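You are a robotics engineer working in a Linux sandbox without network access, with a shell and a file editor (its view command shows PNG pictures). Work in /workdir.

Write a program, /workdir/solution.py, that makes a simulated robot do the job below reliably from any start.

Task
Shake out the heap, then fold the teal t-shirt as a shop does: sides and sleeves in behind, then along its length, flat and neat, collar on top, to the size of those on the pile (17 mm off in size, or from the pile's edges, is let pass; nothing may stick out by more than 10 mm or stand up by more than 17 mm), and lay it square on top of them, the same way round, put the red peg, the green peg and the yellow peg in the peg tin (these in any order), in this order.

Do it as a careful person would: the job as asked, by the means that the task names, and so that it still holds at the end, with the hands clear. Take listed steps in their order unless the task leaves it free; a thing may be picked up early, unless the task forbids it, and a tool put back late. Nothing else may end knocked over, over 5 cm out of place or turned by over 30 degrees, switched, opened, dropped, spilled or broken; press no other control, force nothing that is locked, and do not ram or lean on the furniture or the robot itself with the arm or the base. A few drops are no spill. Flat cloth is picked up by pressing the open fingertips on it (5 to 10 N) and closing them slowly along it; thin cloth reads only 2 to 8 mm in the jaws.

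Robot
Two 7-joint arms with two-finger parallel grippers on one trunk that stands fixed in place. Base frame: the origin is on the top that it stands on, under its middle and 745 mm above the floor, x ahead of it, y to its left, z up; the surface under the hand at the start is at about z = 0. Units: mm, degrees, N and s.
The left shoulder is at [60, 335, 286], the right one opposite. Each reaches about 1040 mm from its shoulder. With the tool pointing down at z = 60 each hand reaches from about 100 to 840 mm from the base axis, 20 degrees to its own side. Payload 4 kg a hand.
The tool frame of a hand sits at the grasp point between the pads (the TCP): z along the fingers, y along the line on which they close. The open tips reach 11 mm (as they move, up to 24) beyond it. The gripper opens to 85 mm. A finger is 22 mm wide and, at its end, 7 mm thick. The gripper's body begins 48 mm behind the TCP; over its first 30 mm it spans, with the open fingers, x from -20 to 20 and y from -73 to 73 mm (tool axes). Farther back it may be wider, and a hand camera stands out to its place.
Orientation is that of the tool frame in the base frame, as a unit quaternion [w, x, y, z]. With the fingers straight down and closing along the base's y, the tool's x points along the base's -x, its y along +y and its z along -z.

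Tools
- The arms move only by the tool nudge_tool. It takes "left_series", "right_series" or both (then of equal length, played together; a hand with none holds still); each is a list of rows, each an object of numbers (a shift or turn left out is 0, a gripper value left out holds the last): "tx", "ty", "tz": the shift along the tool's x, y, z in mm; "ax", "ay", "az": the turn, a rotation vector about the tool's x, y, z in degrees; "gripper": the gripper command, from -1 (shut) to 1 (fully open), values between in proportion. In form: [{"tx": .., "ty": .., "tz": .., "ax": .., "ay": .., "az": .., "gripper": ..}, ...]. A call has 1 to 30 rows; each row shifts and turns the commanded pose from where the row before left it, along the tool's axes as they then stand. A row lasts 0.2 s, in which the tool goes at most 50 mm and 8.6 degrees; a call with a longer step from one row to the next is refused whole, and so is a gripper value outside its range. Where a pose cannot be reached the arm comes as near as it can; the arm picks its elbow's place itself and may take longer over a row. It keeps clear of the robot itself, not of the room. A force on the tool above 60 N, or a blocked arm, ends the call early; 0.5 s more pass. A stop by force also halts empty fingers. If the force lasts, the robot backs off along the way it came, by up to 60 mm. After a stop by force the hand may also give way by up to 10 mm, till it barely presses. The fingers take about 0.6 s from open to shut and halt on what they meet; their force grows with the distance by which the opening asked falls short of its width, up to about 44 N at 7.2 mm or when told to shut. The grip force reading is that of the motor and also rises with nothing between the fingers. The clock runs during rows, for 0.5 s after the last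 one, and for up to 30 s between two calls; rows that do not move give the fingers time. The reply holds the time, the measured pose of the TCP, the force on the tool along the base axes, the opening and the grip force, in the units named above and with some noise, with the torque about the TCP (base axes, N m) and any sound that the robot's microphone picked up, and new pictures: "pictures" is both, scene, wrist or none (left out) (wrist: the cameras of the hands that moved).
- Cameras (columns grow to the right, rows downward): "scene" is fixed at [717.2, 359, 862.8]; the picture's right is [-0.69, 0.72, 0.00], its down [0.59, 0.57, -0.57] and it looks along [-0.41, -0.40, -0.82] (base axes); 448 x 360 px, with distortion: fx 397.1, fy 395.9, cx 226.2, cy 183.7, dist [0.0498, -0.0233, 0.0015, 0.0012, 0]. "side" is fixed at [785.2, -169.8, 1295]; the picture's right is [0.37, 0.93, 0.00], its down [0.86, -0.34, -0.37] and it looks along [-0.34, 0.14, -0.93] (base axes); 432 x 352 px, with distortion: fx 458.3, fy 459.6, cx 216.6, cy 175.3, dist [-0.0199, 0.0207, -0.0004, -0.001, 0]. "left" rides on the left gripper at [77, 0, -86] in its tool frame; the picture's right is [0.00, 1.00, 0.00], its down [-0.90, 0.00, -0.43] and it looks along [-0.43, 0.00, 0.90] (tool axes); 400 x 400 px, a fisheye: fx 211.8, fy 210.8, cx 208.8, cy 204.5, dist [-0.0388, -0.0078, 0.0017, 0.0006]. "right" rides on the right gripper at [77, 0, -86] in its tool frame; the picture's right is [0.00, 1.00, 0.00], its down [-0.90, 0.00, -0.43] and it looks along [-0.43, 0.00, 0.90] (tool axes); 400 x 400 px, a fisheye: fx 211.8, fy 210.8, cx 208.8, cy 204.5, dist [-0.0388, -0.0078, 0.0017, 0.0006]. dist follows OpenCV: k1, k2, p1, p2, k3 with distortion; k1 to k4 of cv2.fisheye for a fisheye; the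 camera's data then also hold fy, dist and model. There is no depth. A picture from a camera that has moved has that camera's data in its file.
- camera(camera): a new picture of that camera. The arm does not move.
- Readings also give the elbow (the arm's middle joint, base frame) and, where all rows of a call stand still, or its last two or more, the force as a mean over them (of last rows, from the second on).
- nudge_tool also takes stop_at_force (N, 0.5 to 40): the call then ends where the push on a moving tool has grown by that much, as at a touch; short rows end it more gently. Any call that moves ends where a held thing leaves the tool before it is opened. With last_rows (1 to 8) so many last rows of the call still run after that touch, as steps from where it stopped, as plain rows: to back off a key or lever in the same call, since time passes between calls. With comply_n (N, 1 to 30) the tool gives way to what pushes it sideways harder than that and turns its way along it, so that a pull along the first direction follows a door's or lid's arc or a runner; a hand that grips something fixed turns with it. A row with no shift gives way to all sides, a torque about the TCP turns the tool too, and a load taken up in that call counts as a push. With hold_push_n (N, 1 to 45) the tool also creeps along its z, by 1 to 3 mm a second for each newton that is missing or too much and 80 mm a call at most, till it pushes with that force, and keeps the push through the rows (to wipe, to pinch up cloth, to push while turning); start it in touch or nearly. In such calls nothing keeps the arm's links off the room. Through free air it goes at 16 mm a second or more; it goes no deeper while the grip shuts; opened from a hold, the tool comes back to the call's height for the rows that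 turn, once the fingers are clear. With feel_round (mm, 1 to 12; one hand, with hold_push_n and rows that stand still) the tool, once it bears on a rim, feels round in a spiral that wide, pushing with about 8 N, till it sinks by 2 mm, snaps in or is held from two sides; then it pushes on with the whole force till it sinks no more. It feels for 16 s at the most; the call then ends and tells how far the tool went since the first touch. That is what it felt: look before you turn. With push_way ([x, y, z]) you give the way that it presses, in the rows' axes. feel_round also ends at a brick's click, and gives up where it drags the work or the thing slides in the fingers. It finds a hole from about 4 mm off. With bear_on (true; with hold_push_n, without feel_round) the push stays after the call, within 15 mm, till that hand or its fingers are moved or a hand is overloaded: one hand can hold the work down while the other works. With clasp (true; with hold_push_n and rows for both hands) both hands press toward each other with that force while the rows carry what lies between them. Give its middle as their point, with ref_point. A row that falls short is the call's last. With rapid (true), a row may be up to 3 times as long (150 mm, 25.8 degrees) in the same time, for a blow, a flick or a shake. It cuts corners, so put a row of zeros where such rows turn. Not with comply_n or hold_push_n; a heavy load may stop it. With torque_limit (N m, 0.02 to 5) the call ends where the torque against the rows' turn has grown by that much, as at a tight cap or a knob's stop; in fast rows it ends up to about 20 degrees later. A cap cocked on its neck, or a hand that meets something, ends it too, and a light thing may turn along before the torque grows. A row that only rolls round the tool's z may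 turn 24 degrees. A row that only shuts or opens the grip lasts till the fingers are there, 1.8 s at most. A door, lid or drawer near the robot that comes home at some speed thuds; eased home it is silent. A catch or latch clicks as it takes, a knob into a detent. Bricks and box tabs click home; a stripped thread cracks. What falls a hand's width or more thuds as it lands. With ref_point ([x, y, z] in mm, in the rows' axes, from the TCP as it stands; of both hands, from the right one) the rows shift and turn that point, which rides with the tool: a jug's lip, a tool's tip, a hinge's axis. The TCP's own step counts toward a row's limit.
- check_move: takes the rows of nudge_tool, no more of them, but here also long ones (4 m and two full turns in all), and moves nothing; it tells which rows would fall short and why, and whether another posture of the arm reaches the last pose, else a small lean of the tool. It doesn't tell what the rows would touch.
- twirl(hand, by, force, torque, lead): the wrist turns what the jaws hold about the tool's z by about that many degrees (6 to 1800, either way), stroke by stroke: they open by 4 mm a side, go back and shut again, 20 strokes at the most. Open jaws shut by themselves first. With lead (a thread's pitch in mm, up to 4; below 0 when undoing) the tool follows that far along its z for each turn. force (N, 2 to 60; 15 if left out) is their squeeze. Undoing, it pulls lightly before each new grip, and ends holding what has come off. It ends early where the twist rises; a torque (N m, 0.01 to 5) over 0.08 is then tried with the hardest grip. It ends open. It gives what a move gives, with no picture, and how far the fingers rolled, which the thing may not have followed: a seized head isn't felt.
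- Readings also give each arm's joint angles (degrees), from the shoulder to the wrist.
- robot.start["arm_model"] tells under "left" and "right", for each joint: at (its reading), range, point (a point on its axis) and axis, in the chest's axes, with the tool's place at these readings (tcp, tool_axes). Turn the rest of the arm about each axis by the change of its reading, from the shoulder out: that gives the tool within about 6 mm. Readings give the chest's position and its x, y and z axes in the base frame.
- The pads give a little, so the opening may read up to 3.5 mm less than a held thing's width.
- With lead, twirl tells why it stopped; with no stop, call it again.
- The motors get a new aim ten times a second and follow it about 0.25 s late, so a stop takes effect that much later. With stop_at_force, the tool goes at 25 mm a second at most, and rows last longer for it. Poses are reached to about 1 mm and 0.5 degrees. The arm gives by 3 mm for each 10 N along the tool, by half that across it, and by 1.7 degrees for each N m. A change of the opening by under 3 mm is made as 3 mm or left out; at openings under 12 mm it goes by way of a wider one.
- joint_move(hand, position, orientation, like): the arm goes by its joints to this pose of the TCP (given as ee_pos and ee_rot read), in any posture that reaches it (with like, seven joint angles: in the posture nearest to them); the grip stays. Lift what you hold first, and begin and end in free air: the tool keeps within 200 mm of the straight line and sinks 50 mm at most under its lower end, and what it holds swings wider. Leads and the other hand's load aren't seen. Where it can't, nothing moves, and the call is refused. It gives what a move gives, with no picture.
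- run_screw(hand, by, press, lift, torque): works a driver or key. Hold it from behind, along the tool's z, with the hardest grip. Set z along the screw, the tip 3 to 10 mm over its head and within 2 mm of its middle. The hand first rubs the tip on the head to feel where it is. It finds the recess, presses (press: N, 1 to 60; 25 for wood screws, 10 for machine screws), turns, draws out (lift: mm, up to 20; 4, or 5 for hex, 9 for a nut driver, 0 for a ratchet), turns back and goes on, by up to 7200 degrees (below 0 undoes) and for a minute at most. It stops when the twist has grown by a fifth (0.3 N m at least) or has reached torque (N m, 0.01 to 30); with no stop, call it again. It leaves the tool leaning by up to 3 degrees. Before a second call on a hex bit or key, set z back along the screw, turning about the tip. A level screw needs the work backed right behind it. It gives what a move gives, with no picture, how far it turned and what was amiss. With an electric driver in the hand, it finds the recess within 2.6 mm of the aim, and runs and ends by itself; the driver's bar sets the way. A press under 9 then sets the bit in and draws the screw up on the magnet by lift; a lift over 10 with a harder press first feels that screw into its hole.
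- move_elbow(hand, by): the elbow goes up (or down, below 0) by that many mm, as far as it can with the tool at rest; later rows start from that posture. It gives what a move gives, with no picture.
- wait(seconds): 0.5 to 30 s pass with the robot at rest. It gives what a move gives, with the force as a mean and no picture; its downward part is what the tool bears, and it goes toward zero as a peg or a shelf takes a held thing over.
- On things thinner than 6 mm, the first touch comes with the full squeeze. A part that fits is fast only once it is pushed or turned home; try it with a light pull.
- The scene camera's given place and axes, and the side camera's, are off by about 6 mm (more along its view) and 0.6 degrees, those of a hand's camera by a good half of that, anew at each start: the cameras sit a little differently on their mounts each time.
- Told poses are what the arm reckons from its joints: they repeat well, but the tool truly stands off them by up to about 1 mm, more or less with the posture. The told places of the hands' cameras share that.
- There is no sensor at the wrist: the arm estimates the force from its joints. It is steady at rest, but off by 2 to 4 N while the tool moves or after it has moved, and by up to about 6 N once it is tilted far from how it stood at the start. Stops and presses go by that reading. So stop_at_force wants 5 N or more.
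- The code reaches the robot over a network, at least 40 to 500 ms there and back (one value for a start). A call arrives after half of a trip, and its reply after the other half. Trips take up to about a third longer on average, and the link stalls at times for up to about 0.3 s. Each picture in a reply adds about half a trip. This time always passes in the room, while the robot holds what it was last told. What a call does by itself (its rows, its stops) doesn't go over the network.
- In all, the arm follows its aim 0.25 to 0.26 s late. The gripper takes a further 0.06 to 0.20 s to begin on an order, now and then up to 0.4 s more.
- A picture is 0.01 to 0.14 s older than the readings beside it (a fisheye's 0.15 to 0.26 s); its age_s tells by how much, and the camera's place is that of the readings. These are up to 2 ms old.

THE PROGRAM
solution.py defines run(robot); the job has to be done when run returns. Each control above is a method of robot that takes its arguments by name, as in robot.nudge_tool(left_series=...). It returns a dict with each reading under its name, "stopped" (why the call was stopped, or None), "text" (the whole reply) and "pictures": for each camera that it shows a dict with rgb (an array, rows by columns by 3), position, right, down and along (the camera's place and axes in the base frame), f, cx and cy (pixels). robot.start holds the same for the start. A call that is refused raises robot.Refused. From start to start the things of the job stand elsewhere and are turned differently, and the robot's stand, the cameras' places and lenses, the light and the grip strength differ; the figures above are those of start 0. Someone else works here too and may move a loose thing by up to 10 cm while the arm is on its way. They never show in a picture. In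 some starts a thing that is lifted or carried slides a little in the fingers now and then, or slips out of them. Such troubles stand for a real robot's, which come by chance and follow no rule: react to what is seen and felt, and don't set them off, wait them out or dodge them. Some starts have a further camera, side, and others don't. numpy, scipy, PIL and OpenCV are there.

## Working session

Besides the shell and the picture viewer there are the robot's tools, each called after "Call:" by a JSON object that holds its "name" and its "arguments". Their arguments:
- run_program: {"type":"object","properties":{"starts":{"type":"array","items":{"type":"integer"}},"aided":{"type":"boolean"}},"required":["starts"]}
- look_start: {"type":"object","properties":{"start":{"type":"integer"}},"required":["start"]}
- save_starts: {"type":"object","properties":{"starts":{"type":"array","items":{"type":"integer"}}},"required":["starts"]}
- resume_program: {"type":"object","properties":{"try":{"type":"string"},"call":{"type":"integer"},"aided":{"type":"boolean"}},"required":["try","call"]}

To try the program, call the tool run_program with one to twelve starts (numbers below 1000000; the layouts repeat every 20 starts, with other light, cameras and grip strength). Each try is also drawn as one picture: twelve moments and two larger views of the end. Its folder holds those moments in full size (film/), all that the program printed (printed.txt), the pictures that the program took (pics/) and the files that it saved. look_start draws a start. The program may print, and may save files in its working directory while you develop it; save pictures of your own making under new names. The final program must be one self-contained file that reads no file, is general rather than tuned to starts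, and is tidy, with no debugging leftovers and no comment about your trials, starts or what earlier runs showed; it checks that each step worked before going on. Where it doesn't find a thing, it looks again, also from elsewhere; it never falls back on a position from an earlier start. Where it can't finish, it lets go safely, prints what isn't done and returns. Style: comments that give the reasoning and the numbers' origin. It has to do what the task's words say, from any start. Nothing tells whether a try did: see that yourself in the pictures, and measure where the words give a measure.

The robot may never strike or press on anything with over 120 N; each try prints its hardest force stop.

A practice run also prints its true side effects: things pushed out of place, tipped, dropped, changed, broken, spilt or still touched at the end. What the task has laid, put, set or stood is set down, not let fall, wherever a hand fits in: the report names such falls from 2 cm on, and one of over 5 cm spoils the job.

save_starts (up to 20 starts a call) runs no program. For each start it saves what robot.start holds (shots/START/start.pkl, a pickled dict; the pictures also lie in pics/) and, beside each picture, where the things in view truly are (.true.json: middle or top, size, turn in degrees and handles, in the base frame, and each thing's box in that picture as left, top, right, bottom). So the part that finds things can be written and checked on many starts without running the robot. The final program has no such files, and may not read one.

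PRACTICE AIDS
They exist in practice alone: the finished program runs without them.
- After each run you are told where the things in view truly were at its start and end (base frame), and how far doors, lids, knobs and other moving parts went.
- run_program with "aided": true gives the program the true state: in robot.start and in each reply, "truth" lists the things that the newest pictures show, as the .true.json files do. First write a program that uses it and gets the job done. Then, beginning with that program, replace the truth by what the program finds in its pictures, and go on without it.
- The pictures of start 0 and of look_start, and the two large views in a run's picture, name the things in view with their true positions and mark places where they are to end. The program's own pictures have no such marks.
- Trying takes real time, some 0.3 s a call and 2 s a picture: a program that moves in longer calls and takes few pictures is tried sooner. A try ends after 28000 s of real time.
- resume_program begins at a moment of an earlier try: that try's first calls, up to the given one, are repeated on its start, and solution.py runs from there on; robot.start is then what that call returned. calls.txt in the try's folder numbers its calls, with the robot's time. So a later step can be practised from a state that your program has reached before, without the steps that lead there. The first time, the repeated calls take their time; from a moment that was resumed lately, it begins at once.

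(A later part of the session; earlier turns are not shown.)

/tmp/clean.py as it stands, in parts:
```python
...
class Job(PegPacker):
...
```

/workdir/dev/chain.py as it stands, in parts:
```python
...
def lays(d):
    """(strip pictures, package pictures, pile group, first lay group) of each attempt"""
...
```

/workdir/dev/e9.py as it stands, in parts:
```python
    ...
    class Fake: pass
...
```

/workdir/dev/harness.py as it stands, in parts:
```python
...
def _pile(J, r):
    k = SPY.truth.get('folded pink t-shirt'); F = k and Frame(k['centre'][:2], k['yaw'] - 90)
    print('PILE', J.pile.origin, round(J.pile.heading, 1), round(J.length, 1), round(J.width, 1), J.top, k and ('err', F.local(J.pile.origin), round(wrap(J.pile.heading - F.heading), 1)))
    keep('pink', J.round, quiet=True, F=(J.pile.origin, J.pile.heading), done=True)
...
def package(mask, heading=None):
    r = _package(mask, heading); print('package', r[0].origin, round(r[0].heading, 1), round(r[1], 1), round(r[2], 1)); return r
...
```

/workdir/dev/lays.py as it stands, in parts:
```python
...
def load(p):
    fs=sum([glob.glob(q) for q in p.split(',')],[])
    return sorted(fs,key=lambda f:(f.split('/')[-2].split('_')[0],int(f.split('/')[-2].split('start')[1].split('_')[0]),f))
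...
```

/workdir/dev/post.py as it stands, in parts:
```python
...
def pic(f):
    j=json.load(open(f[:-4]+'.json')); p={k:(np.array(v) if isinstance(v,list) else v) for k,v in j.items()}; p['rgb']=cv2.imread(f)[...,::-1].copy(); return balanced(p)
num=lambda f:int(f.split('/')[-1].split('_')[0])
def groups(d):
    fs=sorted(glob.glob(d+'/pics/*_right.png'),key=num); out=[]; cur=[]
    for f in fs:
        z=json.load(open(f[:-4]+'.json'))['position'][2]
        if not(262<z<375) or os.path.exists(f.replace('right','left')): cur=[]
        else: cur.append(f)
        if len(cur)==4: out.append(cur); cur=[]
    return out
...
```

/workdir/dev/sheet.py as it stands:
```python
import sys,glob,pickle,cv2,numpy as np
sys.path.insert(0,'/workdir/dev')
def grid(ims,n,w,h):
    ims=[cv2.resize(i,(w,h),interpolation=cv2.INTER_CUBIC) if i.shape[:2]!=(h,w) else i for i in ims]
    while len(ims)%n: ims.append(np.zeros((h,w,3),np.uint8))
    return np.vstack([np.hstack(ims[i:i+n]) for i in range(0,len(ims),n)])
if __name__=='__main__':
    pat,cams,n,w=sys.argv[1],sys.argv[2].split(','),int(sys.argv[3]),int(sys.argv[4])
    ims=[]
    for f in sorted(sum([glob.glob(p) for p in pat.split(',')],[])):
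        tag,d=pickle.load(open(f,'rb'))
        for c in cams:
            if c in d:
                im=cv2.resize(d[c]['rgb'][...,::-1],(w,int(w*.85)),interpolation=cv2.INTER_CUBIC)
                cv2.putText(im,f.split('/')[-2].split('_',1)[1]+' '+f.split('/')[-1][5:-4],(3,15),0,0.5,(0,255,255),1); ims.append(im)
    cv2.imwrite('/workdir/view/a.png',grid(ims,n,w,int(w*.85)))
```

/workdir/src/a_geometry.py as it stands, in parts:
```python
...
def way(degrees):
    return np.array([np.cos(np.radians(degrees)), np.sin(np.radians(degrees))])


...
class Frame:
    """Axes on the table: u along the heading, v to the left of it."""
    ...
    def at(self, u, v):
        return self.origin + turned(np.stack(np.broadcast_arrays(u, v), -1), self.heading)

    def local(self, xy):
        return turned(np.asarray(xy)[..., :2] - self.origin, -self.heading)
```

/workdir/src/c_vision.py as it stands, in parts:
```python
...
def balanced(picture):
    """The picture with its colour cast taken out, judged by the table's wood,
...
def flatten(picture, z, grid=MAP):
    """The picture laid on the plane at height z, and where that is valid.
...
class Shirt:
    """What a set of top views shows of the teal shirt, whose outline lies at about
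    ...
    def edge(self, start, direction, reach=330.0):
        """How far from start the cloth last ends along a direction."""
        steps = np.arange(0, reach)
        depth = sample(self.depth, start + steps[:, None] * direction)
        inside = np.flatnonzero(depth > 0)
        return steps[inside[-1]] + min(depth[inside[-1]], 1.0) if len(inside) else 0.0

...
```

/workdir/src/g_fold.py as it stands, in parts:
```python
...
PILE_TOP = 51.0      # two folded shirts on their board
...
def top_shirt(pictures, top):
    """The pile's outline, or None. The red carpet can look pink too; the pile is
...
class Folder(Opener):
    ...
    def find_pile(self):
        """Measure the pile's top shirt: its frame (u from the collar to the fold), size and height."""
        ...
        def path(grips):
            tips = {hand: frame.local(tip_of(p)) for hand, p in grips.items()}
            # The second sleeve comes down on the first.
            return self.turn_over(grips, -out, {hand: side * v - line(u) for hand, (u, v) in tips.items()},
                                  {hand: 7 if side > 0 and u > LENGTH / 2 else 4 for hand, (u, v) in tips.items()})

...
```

View /workdir/view/b.png

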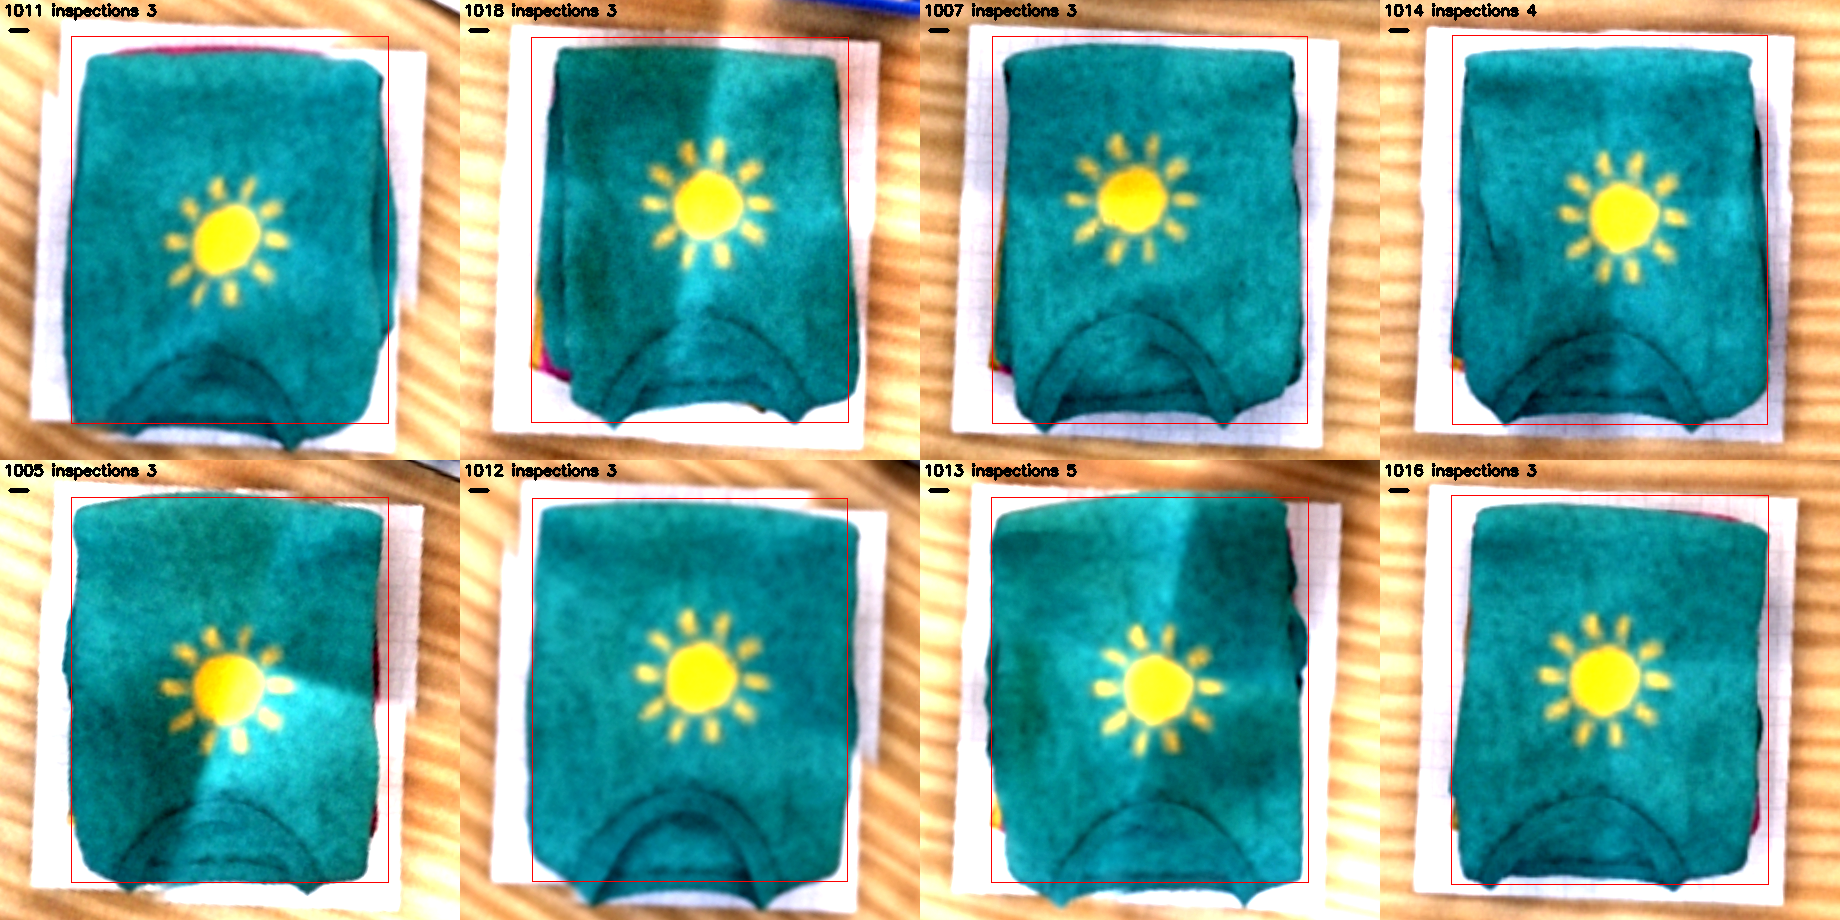

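```bash
cd /workdir; ls runs | sed 's/_start.*//' | sort | uniq -c; ls runs | grep -E '^01[1-5]' | tr '\n' ' '; cat dev/lays.py; cat dev/harness.py; cat dev/e12.py; cat dev/build.sh
```

```text
      1 002
      6 003
     12 004
     12 005
      8 006
      2 007
     12 008
      8 009
     12 010
     12 011
     12 012
     12 013
     12 014
     12 015
011_start40 011_start41 011_start44 011_start45 011_start47 011_start48 011_start49 011_start50 011_start51 011_start52 011_start56 011_start58 012_start60 012_start62 012_start63 012_start64 012_start66 012_start67 012_start69 012_start70 012_start72 012_start76 012_start77 012_start78 013_start80 013_start81 013_start85 013_start86 013_start87 013_start88 013_start91 013_start93 013_start94 013_start97 013_start98 013_start99 014_start100 014_start102 014_start103 014_start105 014_start106 014_start107 014_start108 014_start109 014_start111 014_start113 014_start117 014_start118 015_start1005 015_start1007 015_start1008 015_start1011 015_start1012 015_start1013 015_start1014 015_start1015 015_start1016 015_start1017 015_start1018 015_start1019 import sys,glob,pickle
sys.path[:0]=['/workdir/dev','/workdir/src']
from sheet import grid
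exec(''.join(open(f).read() for f in sorted(glob.glob('/workdir/src/[a-z]_*.py'))))
def load(p):
    fs=sum([glob.glob(q) for q in p.split(',')],[])
    return sorted(fs,key=lambda f:(f.split('/')[-2].split('_')[0],int(f.split('/')[-2].split('start')[1].split('_')[0]),f))
def tile(f,draw=True):
    d=pickle.load(open(f,'rb')); d['pictures']=[balanced(p) for p in d['pictures']]; sh=Shirt(d['pictures'])
    (a,va),(b,vb)=sh.views[0],sh.views[-1]
    w=np.clip((MAP[...,1]-d['yc'])/60+.5,0.001,.999)*va; w2=(1-w)*vb+1e-6
    im=((a*w[...,None]+b*w2[...,None])/(w+w2)[...,None]).astype(np.uint8)[...,::-1].copy()
    t=d['truth'].get('teal t-shirt')
    px=lambda p:(int((p[1]-MAP_Y[0])/CELL),int((p[0]-MAP_X[0])/CELL))
    if draw and t:
        for c,col in zip(t['own_corners']+[t['neck']],[(0,0,255)]*2+[(255,0,0)]*2+[(255,255,255)]): cv2.circle(im,px(c),3,col,-1)
    return d,sh,im,px
def crop(im,d,f,txt=''):
    j=px0=int((d['yc']+20-MAP_Y[0])/CELL); im=im[55:355,max(0,j-165):max(0,j-165)+330].copy()
    cv2.putText(im,f.split('/')[-2].split('_start')[1]+' '+f.split('/')[-1][6:-4]+' '+txt,(3,15),0,0.5,(0,0,0),3)
    cv2.putText(im,f.split('/')[-2].split('_start')[1]+' '+f.split('/')[-1][6:-4]+' '+txt,(3,15),0,0.5,(0,255,255),1); return im
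if __name__=='__main__':
    ims=[]
    for f in load(sys.argv[1]):
        d,sh,im,px=tile(f); ims.append(crop(im,d,f,str(d['truth'].get('teal t-shirt',{}).get('lies_open',''))))
    w=int(sys.argv[3]); cv2.imwrite('/workdir/view/a.png',grid(ims,int(sys.argv[2]),w,int(w*300/330)))

# ======== dev harness
import os, sys, time, pickle, traceback
def START(): return int(os.getcwd().split('start')[-1].split('_')[0])
V = {}
real_run = run
class Spy:
    def __init__(s, robot):
        s.r = robot; s.start = robot.start; s.Refused = robot.Refused; s.t0 = time.time(); s.n = 0; s.truth = {}; s.clock = 0
        s.take(robot.start)
    def take(s, rep):
        for x in rep.get('truth', []) or []:
            if 'centre' in x: s.truth[x['name']] = x
    def __getattr__(s, name):
        f = getattr(s.r, name)
        def g(**kw):
            if s.clock > V.get('limit', 9999): raise SystemError('sim time limit')
            rep = f(**kw); s.n += 1; s.take(rep)
            if name == 'check_move' and 'short by' in rep['text']: print('   CHECK', rep['text'][:260].replace('\n', ' | '))
            if 'left_ee_pos' in rep and name != 'check_move':
                s.clock = rep['clock']
                n = max([len(v) for k, v in kw.items() if k.endswith('series')] + [0])
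                fr = sys._getframe(1)
                while fr.f_code.co_name in ('move', 'carry', 'insist', 'travel', 'g', 'call'): fr = fr.f_back
                print(f"   #{s.n} {time.time()-s.t0:.0f}/{rep['clock']:.1f} {fr.f_code.co_name} n{n} " + ' '.join(
                    f"{h[0].upper()}{np.round(rep[h+'_ee_pos']).astype(int).tolist()} w{rep[h+'_gripper_width']} f{np.round(rep[h+'_wrist_force']).astype(int).tolist()} j{np.round(rep[h+'_joint angles'])[[2,5,6]].astype(int).tolist()} e{round(rep[h+'_elbow'][2])}".replace(', ', ',') for h in HANDS)
                    + (' STOP ' + str(rep['stopped']) if rep['stopped'] else '')
                    + ''.join(' |' + l for l in rep['text'].split('\n') if not l.startswith(('clock', 'left_', 'right_', 'chest', 'left joints', 'right joints', 'truth')))[:300])
            return rep
        return g
SPY = None
_snaps = [0]
def keep(tag, pictures, quiet=False, **more):
    _snaps[0] += 1
    t = SPY.truth.get('teal t-shirt')
    print('SNAP', _snaps[0], tag, t and not quiet and str({k: (np.array(v).astype(int).tolist() if k != 'lies_open' else v) for k, v in t.items() if k in ('top_z', 'own_corners', 'corners', 'lies_open', 'neck')}).replace(', ', ','))
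    pickle.dump(dict(tag=tag, pictures=list(pictures), truth=dict(SPY.truth), call=SPY.n, **more), open(f'snap_{_snaps[0]:03d}_{tag}.pkl', 'wb'))
_last = ['start']
def hook(cls, name, before=None, after=None):
    f = getattr(cls, name)
    def g(self, *a, **k):
        if before: before(self, *a, **k)
        r = f(self, *a, **k)
        if after: after(self, r, *a, **k)
        return r
    setattr(cls, name, g)
def _mark(name):
    def b(self, *a, **k): _last[0] = name.replace('_', ''); print('==', name)
    return b
for _n in ('tip_pass', 'hem_pass', 'shoulder_pass', 'abandon', 'fold_side', 'fold_length', 'transfer', 'fetch', 'lay_across', 'pat', 'pack_pegs'): hook(Job, _n, _mark(_n))
def _looked(J, r, y=None, z=4.0):
    tag = _last[0] if y is None or J.lane is None else 'side'
    keep(tag, J.pictures, quiet=tag == 'side', yc=J.lane.at(LENGTH / 2, 0)[1] if y is None else y, lane=J.lane and (J.lane.origin, J.lane.heading), z=z, done=True)
hook(Job, 'look', after=_looked)
def _round(J, r, xy): J.round = r
hook(Job, 'views_round', after=_round)
def _pile(J, r):
    k = SPY.truth.get('folded pink t-shirt'); F = k and Frame(k['centre'][:2], k['yaw'] - 90)
    print('PILE', J.pile.origin, round(J.pile.heading, 1), round(J.length, 1), round(J.width, 1), J.top, k and ('err', F.local(J.pile.origin), round(wrap(J.pile.heading - F.heading), 1)))
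    keep('pink', J.round, quiet=True, F=(J.pile.origin, J.pile.heading), done=True)
hook(Job, 'find_pile', after=_pile)
_inspect = Job.inspect
def _ins(J):
    try: r = _inspect(J); print('INSPECT', {k: round(float(v), 1) for k, v in r.items()}); return r
    finally: keep('pile', J.round, F=(J.pile.origin, J.pile.heading), size=(J.length, J.width, J.top), edges=J.edges, done=True)
Job.inspect = _ins
hook(Job, 'survey', after=lambda J, r: print('LANE', J.lane.origin, J.lane.heading, 'errors', J.errors))
hook(Job, 'demand', before=lambda J, f: print('DEMAND', {k: round(float(v), 1) for k, v in f.items()}))
hook(Job, 'strip_edges', after=lambda J, r, f, s: print('edges', s, r.round()))
hook(Shirt, 'hem', after=lambda S, r, e=None: print('hem', round(r[1]), round(r[2], 1), 'print', S.chest_up))
hook(Shirt, 'spread_out', after=lambda S, r, h: print('lie', r[0].origin, round(r[0].heading), {k: round(v) for k, v in r[1].items()}))
hook(Shirt, 'tucked', after=lambda S, r, f: print('tucked', round(r)))
hook(Arms, 'untangle', before=lambda A: print('UNTANGLE'))
_package = package
def package(mask, heading=None):
    r = _package(mask, heading); print('package', r[0].origin, round(r[0].heading, 1), round(r[1], 1), round(r[2], 1)); return r
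def harness(main):
    def run(robot):
        global SPY
        out = sys.stdout; sys.stdout = open('log.txt', 'w', buffering=1)
        np.set_printoptions(legacy='1.25', precision=1, suppress=True)
        SPY = Spy(robot); err = None
        try: main(SPY)
        except Exception: traceback.print_exc(file=sys.stdout); err = traceback.format_exc()[-200:]
        sys.stdout = out
        print('real', round(time.time() - SPY.t0), err or '')
    return run

def main(robot):
    S = START(); V.update(dict(limit=600), **VARIANTS.get(S, {})); print(V)
    globals().update({k: v for k, v in V.items() if k.isupper()})
    real_run(robot)
VARIANTS = {}
run = harness(main)
#!/bin/bash
cd /workdir; cat src/[a-z]_*.py dev/harness.py "$@" > solution.py; python3 -c "import solution"
```

```bash
cd /workdir; ls runs/015_start1018 runs/014_start100 | head -80; grep -n "SNAP.*pile" runs/014_start100/log.txt | head; python3 - <<'E'
import pickle,glob
f=sorted(glob.glob('/workdir/runs/014_start100/snap_*pile.pkl'))[-1]
d=pickle.load(open(f,'rb')); print(d['truth'].get('teal t-shirt')); print(d['truth'].get('folded pink t-shirt')); print(d['truth'].keys())
E
cat runs/015_start1018/calls.txt | tail -120 | cut -c1-150 | head -70
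```

```text
runs/014_start100:
calls.txt
film
film.png
log.txt
pics
printed.txt
snap_001_start.pkl
snap_002_start.pkl
snap_003_side.pkl
snap_004_pink.pkl
snap_005_start.pkl
snap_006_abandon.pkl
snap_007_tippass.pkl
snap_008_layacross.pkl
snap_009_hempass.pkl
snap_010_shoulderpass.pkl
snap_011_foldside.pkl
snap_012_foldside.pkl
snap_013_side.pkl
snap_014_pink.pkl
snap_015_foldlength.pkl
snap_016_pile.pkl
snap_017_pile.pkl
solution.py

runs/015_start1018:
calls.txt
film
film.png
pics
printed.txt
solution.py
156:SNAP 16 pile {'corners': [[368,-222,64],[420,-52,66],[238,4,73],[184,-150,63]],'top_z': 92,'own_corners': [[215,-126,56],[224,-25,52],[303,-115,55],[286,-62,69]],'lies_open': 0.27,'neck': [207,-67,52]}
180:SNAP 17 pile {'corners': [[370,-223,62],[420,-52,66],[239,5,63],[183,-150,64]],'top_z': 86,'own_corners': [[215,-126,56],[224,-22,52],[303,-114,55],[284,-63,63]],'lies_open': 0.28,'neck': [202,-67,52]}
{'name': 'teal t-shirt', 'centre': [311.0, -111.0, 63.0], 'corners': [[370.0, -223.0, 62.0], [420.0, -52.0, 66.0], [239.0, 5.0, 63.0], [183.0, -150.0, 64.0]], 'top_z': 86.0, 'own_corners': [[215.0, -126.0, 56.0], [224.0, -22.0, 52.0], [303.0, -114.0, 55.0], [284.0, -63.0, 63.0]], 'lies_open': 0.28, 'neck': [202.0, -67.0, 52.0]}
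{'name': 'folded pink t-shirt', 'centre': [295.0, -103.0, 40.0], 'size': [189.0, 229.0, 21.0], 'yaw': 72.0, 'tilt': 0, 'foot_top_z': [30.0, 51.0]}
dict_keys(['teal t-shirt', 'red peg', 'green peg', 'yellow peg', 'folded pink t-shirt', 'folded yellow t-shirt', 'peg tin', 'peg board', 'linen board', 'washing tray', 'press lever', 'hinge pin', 'press base', 'green board'])
20 71.7 s nudge_tool
21 72.5 s nudge_tool
22 73.4 s nudge_tool
23 74.2 s nudge_tool
24 75.0 s nudge_tool
25 75.9 s nudge_tool
26 76.7 s nudge_tool
27 77.6 s nudge_tool
28 80.1 s nudge_tool
29 85.2 s nudge_tool
30 87.6 s nudge_tool
31 91.2 s nudge_tool
32 96.0 s nudge_tool
33 97.0 s nudge_tool
34 99.3 s nudge_tool
35 102.8 s nudge_tool
36 106.2 s nudge_tool
37 111.4 s nudge_tool
38 113.8 s nudge_tool
39 117.5 s nudge_tool
40 120.5 s joint_move
41 121.1 s check_move
42 125.2 s nudge_tool
43 126.3 s nudge_tool
44 128.5 s nudge_tool
45 132.2 s nudge_tool
46 134.6 s nudge_tool
47 137.5 s nudge_tool
48 138.1 s check_move
49 141.3 s nudge_tool
50 142.4 s nudge_tool
51 144.6 s nudge_tool
52 148.0 s nudge_tool
53 150.5 s nudge_tool
54 153.4 s nudge_tool
55 157.6 s nudge_tool
56 158.7 s nudge_tool
57 160.9 s nudge_tool
58 165.9 s nudge_tool
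59 168.7 s nudge_tool
60 172.4 s nudge_tool
61 175.3 s joint_move
62 177.7 s joint_move
63 181.5 s nudge_tool
64 183.7 s nudge_tool
65 185.7 s nudge_tool
66 187.6 s nudge_tool
67 189.5 s nudge_tool
68 195.6 s nudge_tool
69 196.7 s joint_move
70 201.0 s nudge_tool
71 202.1 s nudge_tool
72 204.3 s nudge_tool
73 211.5 s nudge_tool
74 215.1 s nudge_tool
75 218.3 s nudge_tool
76 223.0 s nudge_tool
77 226.4 s nudge_tool
78 228.3 s nudge_tool
79 230.3 s nudge_tool
80 232.2 s nudge_tool
81 236.5 s nudge_tool
82 238.9 s nudge_tool
83 239.8 s nudge_tool
84 241.6 s nudge_tool
85 244.0 s nudge_tool
86 244.9 s nudge_tool
87 246.3 s nudge_tool
88 248.8 s nudge_tool
89 249.6 s nudge_tool
```

```bash
cd /workdir; cat > /tmp/off.py <<'E'
import sys
sys.path[:0]=['/workdir/dev']
from lays import *
import os
rows=[]
for d in sorted(glob.glob('/workdir/runs/01[1-4]_start*')):
    fs=sorted(glob.glob(d+'/snap_*.pkl'))
    for i,f in enumerate(fs[:-1]):
        if f.endswith('foldlength.pkl') and fs[i+1].endswith('_pile.pkl'):
            a=pickle.load(open(f,'rb')); b=pickle.load(open(fs[i+1],'rb'))
            ta,tb=a['truth']['teal t-shirt'],b['truth']['teal t-shirt']
            try:
                sh=Shirt([balanced(p) for p in a['pictures']],15); fr,l,w=package(sh.mask,a['lane'][1])
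            except Exception as e: print(d,e); continue
            P=Frame(*b['F'])
            ha=fr.local(np.array(ta['own_corners'])[:2]); na=fr.local(ta['neck'])
            hb=P.local(np.array(tb['own_corners'])[:2]); nb=P.local(tb['neck'])
            print(os.path.basename(d), 'lane hem',ha[:,1].round(),'neck',round(na[1]),'off',round(ha[:,1].mean()-na[1]),'| pile hem',hb[:,1].round(),'neck',round(nb[1]),'off',round(hb[:,1].mean()-nb[1]),'u',hb[:,0].round(),round(nb[0]),' move',(P.origin-fr.origin).round(),round(P.heading-fr.heading))
            rows.append((ha[:,1].mean()-na[1],hb[:,1].mean()-nb[1],na[1],nb[1],ha[:,1].mean(),hb[:,1].mean(),P.heading-fr.heading,P.origin[1]-fr.origin[1]))
R=np.array(rows); print(R.mean(0).round(1),R.std(0).round(1)); print(np.corrcoef(R.T).round(2))
E
python3 /tmp/off.py
```

```text
012_start60 lane hem [-33.  23.] neck 6 off -11 | pile hem [-47.  43.] neck 14 off -17 u [-32. -30.] -105  move [-237. -341.] -17
012_start62 lane hem [-30.  31.] neck 8 off -8 | pile hem [-45.  42.] neck -4 off 3 u [-50. -64.] -113  move [-273. -310.] 21
012_start63 lane hem [-19.  19.] neck -2 off 2 | pile hem [-41.  34.] neck -8 off 4 u [-30. -32.] -102  move [-214. -334.] 3
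012_start64 lane hem [-48.  28.] neck 13 off -23 | pile hem [-45.  37.] neck 2 off -6 u [-22. -33.] -107  move [-246. -331.] -15
012_start67 lane hem [-22.  40.] neck 15 off -6 | pile hem [-51.  50.] neck 26 off -26 u [-57. -49.] -111  move [-275. -344.] -14
012_start69 lane hem [-42.  31.] neck 5 off -11 | pile hem [-53.  36.] neck 1 off -10 u [-21. -25.] -107  move [-269. -387.] 8
012_start70 lane hem [-22.  50.] neck 28 off -14 | pile hem [-32.  78.] neck 22 off 1 u [-30. -45.] -117  move [-227. -376.] 25
012_start72 lane hem [-44.  45.] neck 9 off -9 | pile hem [-54.  48.] neck 1 off -4 u [-28. -37.] -107  move [-272. -411.] 25
012_start76 lane hem [-18.  32.] neck 6 off 1 | pile hem [-50.  55.] neck -3 off 5 u [-25. -32.] -100  move [-233. -292.] 8
013_start80 lane hem [-23.  27.] neck 16 off -14 | pile hem [-36.  32.] neck 16 off -19 u [-68. -75.] -119  move [-264. -338.] -32
013_start81 lane hem [-19.  16.] neck 19 off -21 | pile hem [-57.  18.] neck -18 off -1 u [-83. -64.] -101  move [-271. -379.] -23
013_start85 lane hem [-22.  28.] neck -5 off 8 | pile hem [-37.  45.] neck 2 off 2 u [-79. -91.] -91  move [-260. -410.] 18
013_start86 lane hem [-20.  26.] neck 7 off -4 | pile hem [-37.  37.] neck -2 off 2 u [-63. -84.] -117  move [-215. -300.] 8
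013_start87 lane hem [-26.  31.] neck -2 off 4 | pile hem [-80.  38.] neck -3 off -18 u [-92. -74.] -100  move [-240. -346.] -2
013_start88 lane hem [-28.  32.] neck 5 off -2 | pile hem [-51.  41.] neck -2 off -3 u [-96. -75.] -91  move [-207. -313.] -4
013_start91 lane hem [-31.  45.] neck 12 off -5 | pile hem [-42.  58.] neck 8 off 0 u [-52. -45.] -122  move [-231. -363.] 29
013_start93 lane hem [-30.  19.] neck 10 off -16 | pile hem [-48.  36.] neck 12 off -17 u [-75. -81.] -112  move [-218. -365.] 14
013_start94 lane hem [-22.  41.] neck 7 off 3 | pile hem [-36.  54.] neck 3 off 6 u [-72. -74.] -110  move [-216. -356.] -4
013_start98 lane hem [-29.  26.] neck 11 off -13 | pile hem [-61.  37.] neck -4 off -8 u [-83. -75.] -106  move [-232. -364.] 13
013_start99 lane hem [-22.  30.] neck 14 off -10 | pile hem [-42.  35.] neck -8 off 4 u [-93. -81.] -106  move [-225. -351.] 20
014_start100 lane hem [-33.  36.] neck 5 off -3 | pile hem [-45.  54.] neck 9 off -4 u [-70. -91.] -95  move [-250. -361.] -23
014_start102 lane hem [-38.  26.] neck 14 off -20 | pile hem [-44.  40.] neck 16 off -18 u [-83. -81.] -109  move [-213. -280.] 21
014_start103 lane hem [-14.  44.] neck 17 off -2 | pile hem [-32.  51.] neck 5 off 4 u [-61. -66.] -109  move [-224. -334.] 0
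014_start105 lane hem [-17.  28.] neck 4 off 2 | pile hem [-32.  40.] neck -1 off 5 u [-86. -80.] -101  move [-218. -406.] 21
014_start106 lane hem [-34.  17.] neck 2 off -10 | pile hem [-60.  44.] neck 15 off -23 u [-94. -80.] -101  move [-230. -319.] 3
014_start107 lane hem [-19.  37.] neck 13 off -4 | pile hem [-49.  36.] neck 8 off -15 u [-76. -86.] -101  move [-234. -354.] -3
014_start108 lane hem [-28.  43.] neck -2 off 9 | pile hem [-33.  59.] neck 5 off 8 u [-82. -67.] -117  move [-202. -300.] 2
014_start109 lane hem [-21.  38.] neck 8 off 0 | pile hem [-48.  71.] neck 17 off -5 u [-90. -63.] -99  move [-233. -395.] 3
014_start111 lane hem [-19.  40.] neck -1 off 11 | pile hem [-42.  71.] neck 6 off 9 u [-91. -76.] -105  move [-230. -355.] 22
014_start113 lane hem [-33.  35.] neck 13 off -12 | pile hem [-69.  58.] neck 11 off -17 u [-71. -71.] -110  move [-216. -362.] 6
014_start117 lane hem [-40.  16.] neck -3 off -9 | pile hem [-58.  33.] neck -20 off 7 u [-95. -79.] -99  move [-212. -308.] 0
014_start118 lane hem [-34.  24.] neck -1 off -4 | pile hem [-53.  36.] neck -7 off -1 u [-92. -74.] -101  move [-235. -380.] 4
[  -5.9   -4.8    7.8    3.7    1.9   -1.     4.3 -348.9] [ 8.5 10.   7.4 10.4  6.8  9.4 15.4 34.2]
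[[ 1.    0.47 -0.64 -0.08  0.55  0.41  0.2  -0.07]
 [ 0.47  1.   -0.25 -0.58  0.32  0.43  0.34 -0.02]
 [-0.64 -0.25  1.    0.38  0.29  0.15 -0.07 -0.06]
 [-0.08 -0.58  0.38  1.    0.3   0.49 -0.05 -0.04]
 [ 0.55  0.32  0.29  0.3   1.    0.67  0.17 -0.16]
 [ 0.41  0.43  0.15  0.49  0.67  1.    0.31 -0.06]
 [ 0.2   0.34 -0.07 -0.05  0.17  0.31  1.   -0.16]
 [-0.07 -0.02 -0.06 -0.04 -0.16 -0.06 -0.16  1.  ]]
```

```bash
cd /workdir; cat > dev/alllays.py <<'E'
"""collect every four-view inspection into /tmp/lays.pkl"""
import sys
sys.path[:0]=['/workdir/dev']
from post import *
out=[]
for f in load('/workdir/runs/01[34]_start*/snap_*_pile.pkl'):
    d=pickle.load(open(f,'rb'))
    if len(d['pictures'])!=4: continue
    out.append(dict(name=f.split('start')[1].replace('/snap_0',':').split('_')[0],P=d['pictures'],F=d['F'],size=d['size'],edges=d['edges'],truth=d['truth'].get('teal t-shirt')))
for d in sorted(glob.glob('/workdir/runs/01[5-9]_start*')):
    J=Job(Fake(7))
    for g in groups(d):
        P=[pic(f) for f in g]; J.views_round=lambda xy:P
        m=top_shirt(P,PILE_TOP)
        if m is not None and m.sum()*4>30000:
            J.look=lambda y:setattr(J,'pictures',P); J.find_pile(); continue
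        out.append(dict(name=d.split('start')[1]+':%d'%num(g[0]),P=P,F=(J.pile.origin,J.pile.heading),size=(J.length,J.width,J.top),edges=J.edges,truth=None))
pickle.dump(out,open('/tmp/lays.pkl','wb')); print(len(out),[o['name'] for o in out])
E
time python3 dev/alllays.py
```

```text
98 ['80:23', '81:14', '85:14', '86:24', '86:25', '87:18', '88:21', '91:18', '91:19', '93:17', '94:15', '98:16', '99:18', '100:16', '100:17', '102:14', '102:15', '103:17', '103:18', '105:15', '105:16', '105:17', '106:19', '106:20', '107:16', '107:17', '108:15', '108:16', '109:19', '109:20', '111:16', '111:17', '113:16', '113:17', '113:18', '113:19', '117:22', '117:23', '117:24', '118:14', '118:15', '118:16', '118:17', '1005:112', '1005:135', '1005:178', '1007:134', '1007:156', '1007:203', '1008:118', '1008:131', '1008:154', '1008:324', '1008:335', '1008:347', '1008:505', '1008:516', '1008:528', '1008:748', '1008:768', '1008:807', '1011:117', '1011:131', '1011:144', '1011:231', '1011:252', '1011:297', '1012:127', '1012:150', '1012:192', '1013:128', '1013:151', '1013:172', '1013:194', '1013:255', '1014:107', '1014:120', '1014:142', '1014:196', '1015:157', '1015:170', '1015:183', '1015:305', '1015:317', '1015:337', '1015:378', '1016:104', '1016:127', '1016:201', '1017:113', '1017:136', '1017:179', '1018:103', '1018:125', '1018:169', '1019:136', '1019:158', '1019:200']
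real	1m34.706s
user	1m33.607s
sys	0m2.380s
```

```bash
cd /workdir; cat > dev/ledge.py <<'E'
import sys
sys.path[:0]=['/workdir/dev']
from post import *
L=pickle.load(open('/tmp/lays.pkl','rb'))
def side(o,sg,sa=14,sc=1.5):
    P=o['P']; top=o['size'][2]; pile=Frame(*o['F']); sh=o.setdefault('sh',None) or Shirt(P,top+12,0.07); o['sh']=sh
    fr,l,w=package(sh.mask,pile.heading)
    us=np.arange(-110,110.); e=np.array([sh.edge(fr.at(u,0),sg*way(fr.heading+90),150) for u in us]); e=ndimage.gaussian_filter1d(np.maximum(e,70),5)
    ds=np.arange(-6,40.)
    g=fr.at(us[:,None],sg*(e[:,None]-ds))
    near=sorted(P,key=lambda p:-sg*fr.local(p['position'])[1])[:2]
    lv=np.arange(top-6,top+45); S=[]
    for z in lv:
        G=[]
        for p in near:
            rgb,valid=flatten(p,z,g); light=np.log(rgb.astype(np.float32).sum(-1)+20)
            gr=ndimage.gaussian_filter1d(light,0.9,axis=0)-ndimage.gaussian_filter1d(light,4,axis=0)
            G.append(valid*gr/np.sqrt(ndimage.gaussian_filter(gr**2,(6,1))+1e-5))
        S.append(ndimage.gaussian_filter(G[0]*G[1],(sa,sc)))
    S=ndimage.gaussian_filter1d(np.array(S),1,axis=0)
    H=lv[S.argmax(0)]-top
    im=np.mean([flatten(p,top+14,g)[0] for p in near],0)
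    return im,H,S.max(0)
if __name__=='__main__':
    names=sys.argv[1].split(','); ims=[]
    for o in L:
        if o['name'] in names:
            row=[]
            for sg in (1,-1):
                im,H,C=side(o,sg); gm=np.median(im[:,15:,1]); im=np.clip((im-gm*0.45)*150/(gm*0.55),0,255).astype(np.uint8)[...,::-1]
                c=cv2.applyColorMap(np.clip(H*255/30,0,255).astype(np.uint8),cv2.COLORMAP_JET); c[C<0.15]=0
                for a in (im,c):
                    a=cv2.resize(a[::-1,::sg].copy(),None,fx=2,fy=2,interpolation=cv2.INTER_NEAREST)
                    for d in (0,10): x=(d+6)*2 if sg>0 else 91-(d+6)*2; a[::6,x]=255
                    row.append(a)
            t=np.hstack(row+[np.zeros((440,8,3),np.uint8)]); cv2.putText(t,o['name'],(30,15),0,0.5,(255,255,255),2); ims.append(t)
    cv2.imwrite('/workdir/view/a.png',grid(ims,5,376,440))
E
python3 dev/ledge.py 1011:297,1018:169,1007:203,1014:196,1005:178,1012:192,1013:255,1016:201,1017:179,1019:200
```

```text
(no output)
```

View /workdir/view/a.png

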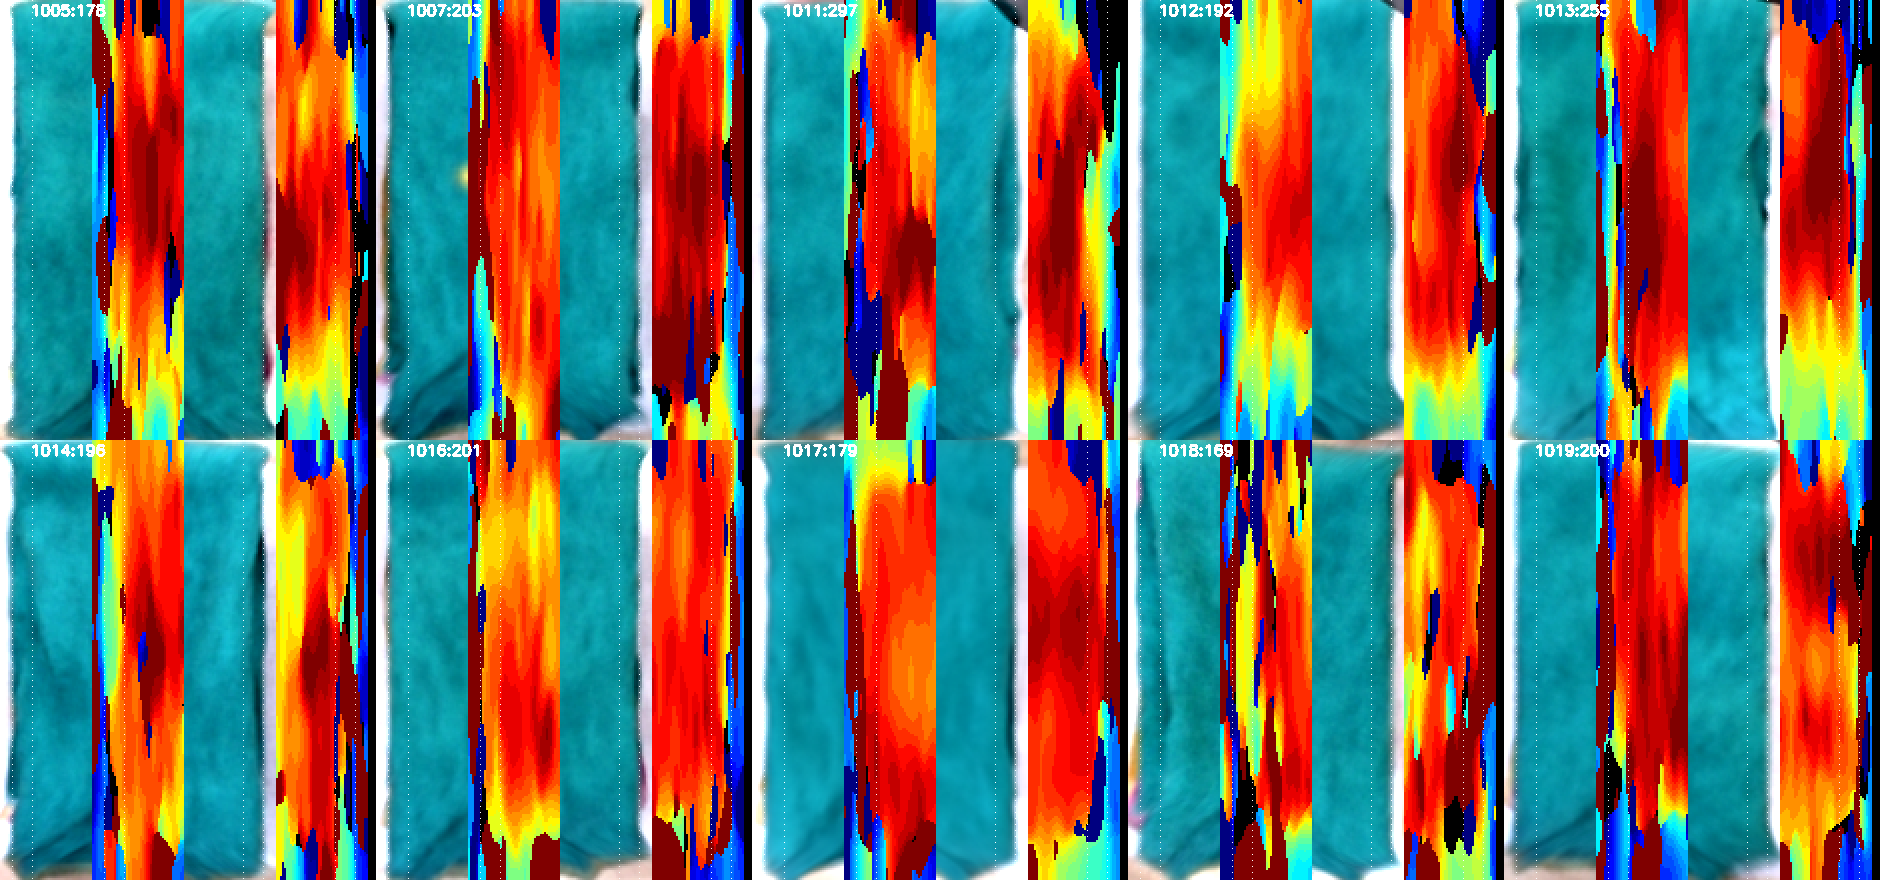

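```bash
cd /workdir; cat > dev/strips.py <<'E'
import sys
sys.path[:0]=['/workdir/dev']
from post import *
L=pickle.load(open('/tmp/lays.pkl','rb'))
def strip(o,sg):
    P=o['P']; top=o['size'][2]; pile=Frame(*o['F']); sh=o.setdefault('sh',None) or Shirt(P,top+12,0.07); o['sh']=sh
    us=np.arange(-120,120.); vs=np.arange(62,112,0.5)
    g=pile.at(us[:,None],sg*vs)
    near=sorted(P,key=lambda p:-sg*pile.local(p['position'])[1])[:2]
    w=np.array([np.exp(-np.linalg.norm(g-p['position'][:2],axis=-1)/15) for p in near]); w/=w.sum(0)
    ims=[flatten(p,top+16,g)[0].astype(np.float32) for p in near]
    ims=[i/np.median(i[40:200,:20,1]) for i in ims]
    im=sum(i*x[...,None] for i,x in zip(ims,w)); im=ndimage.gaussian_filter1d(im,2,axis=0)
    a=np.clip((im-0.6)*160/0.4,0,255).astype(np.uint8)[::-1,::-sg,::-1].copy()
    a=cv2.resize(a,(100,300))
    x=int((94.5-62)*2); x=99-x if sg>0 else x; a[::6,x]=(0,0,255)
    return a
if __name__=='__main__':
    names=sys.argv[1].split(','); ims=[]
    for o in L:
        if o['name'] in names:
            t=np.hstack([strip(o,1),strip(o,-1),np.zeros((300,6,3),np.uint8)]); cv2.putText(t,o['name'],(55,25),0,0.5,(255,255,255),2); cv2.line(t,(90,290),(110,290),(255,255,255),3); ims.append(t)
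    cv2.imwrite('/workdir/view/a.png',grid(ims,9,206,300))
E
python3 dev/strips.py 80:23,81:14,85:14,86:24,87:18,88:21,91:18,93:17,94:15,98:16,99:18,100:16,102:14,103:17,105:15,106:19,107:16,108:15,109:19,111:16,113:16,117:22,118:14,1005:112,1007:134,1008:748,1011:231,1012:127,1013:128,1014:107,1015:305,1016:104,1017:113,1018:103,1019:136,1011:117
```

```text
(no output)
```

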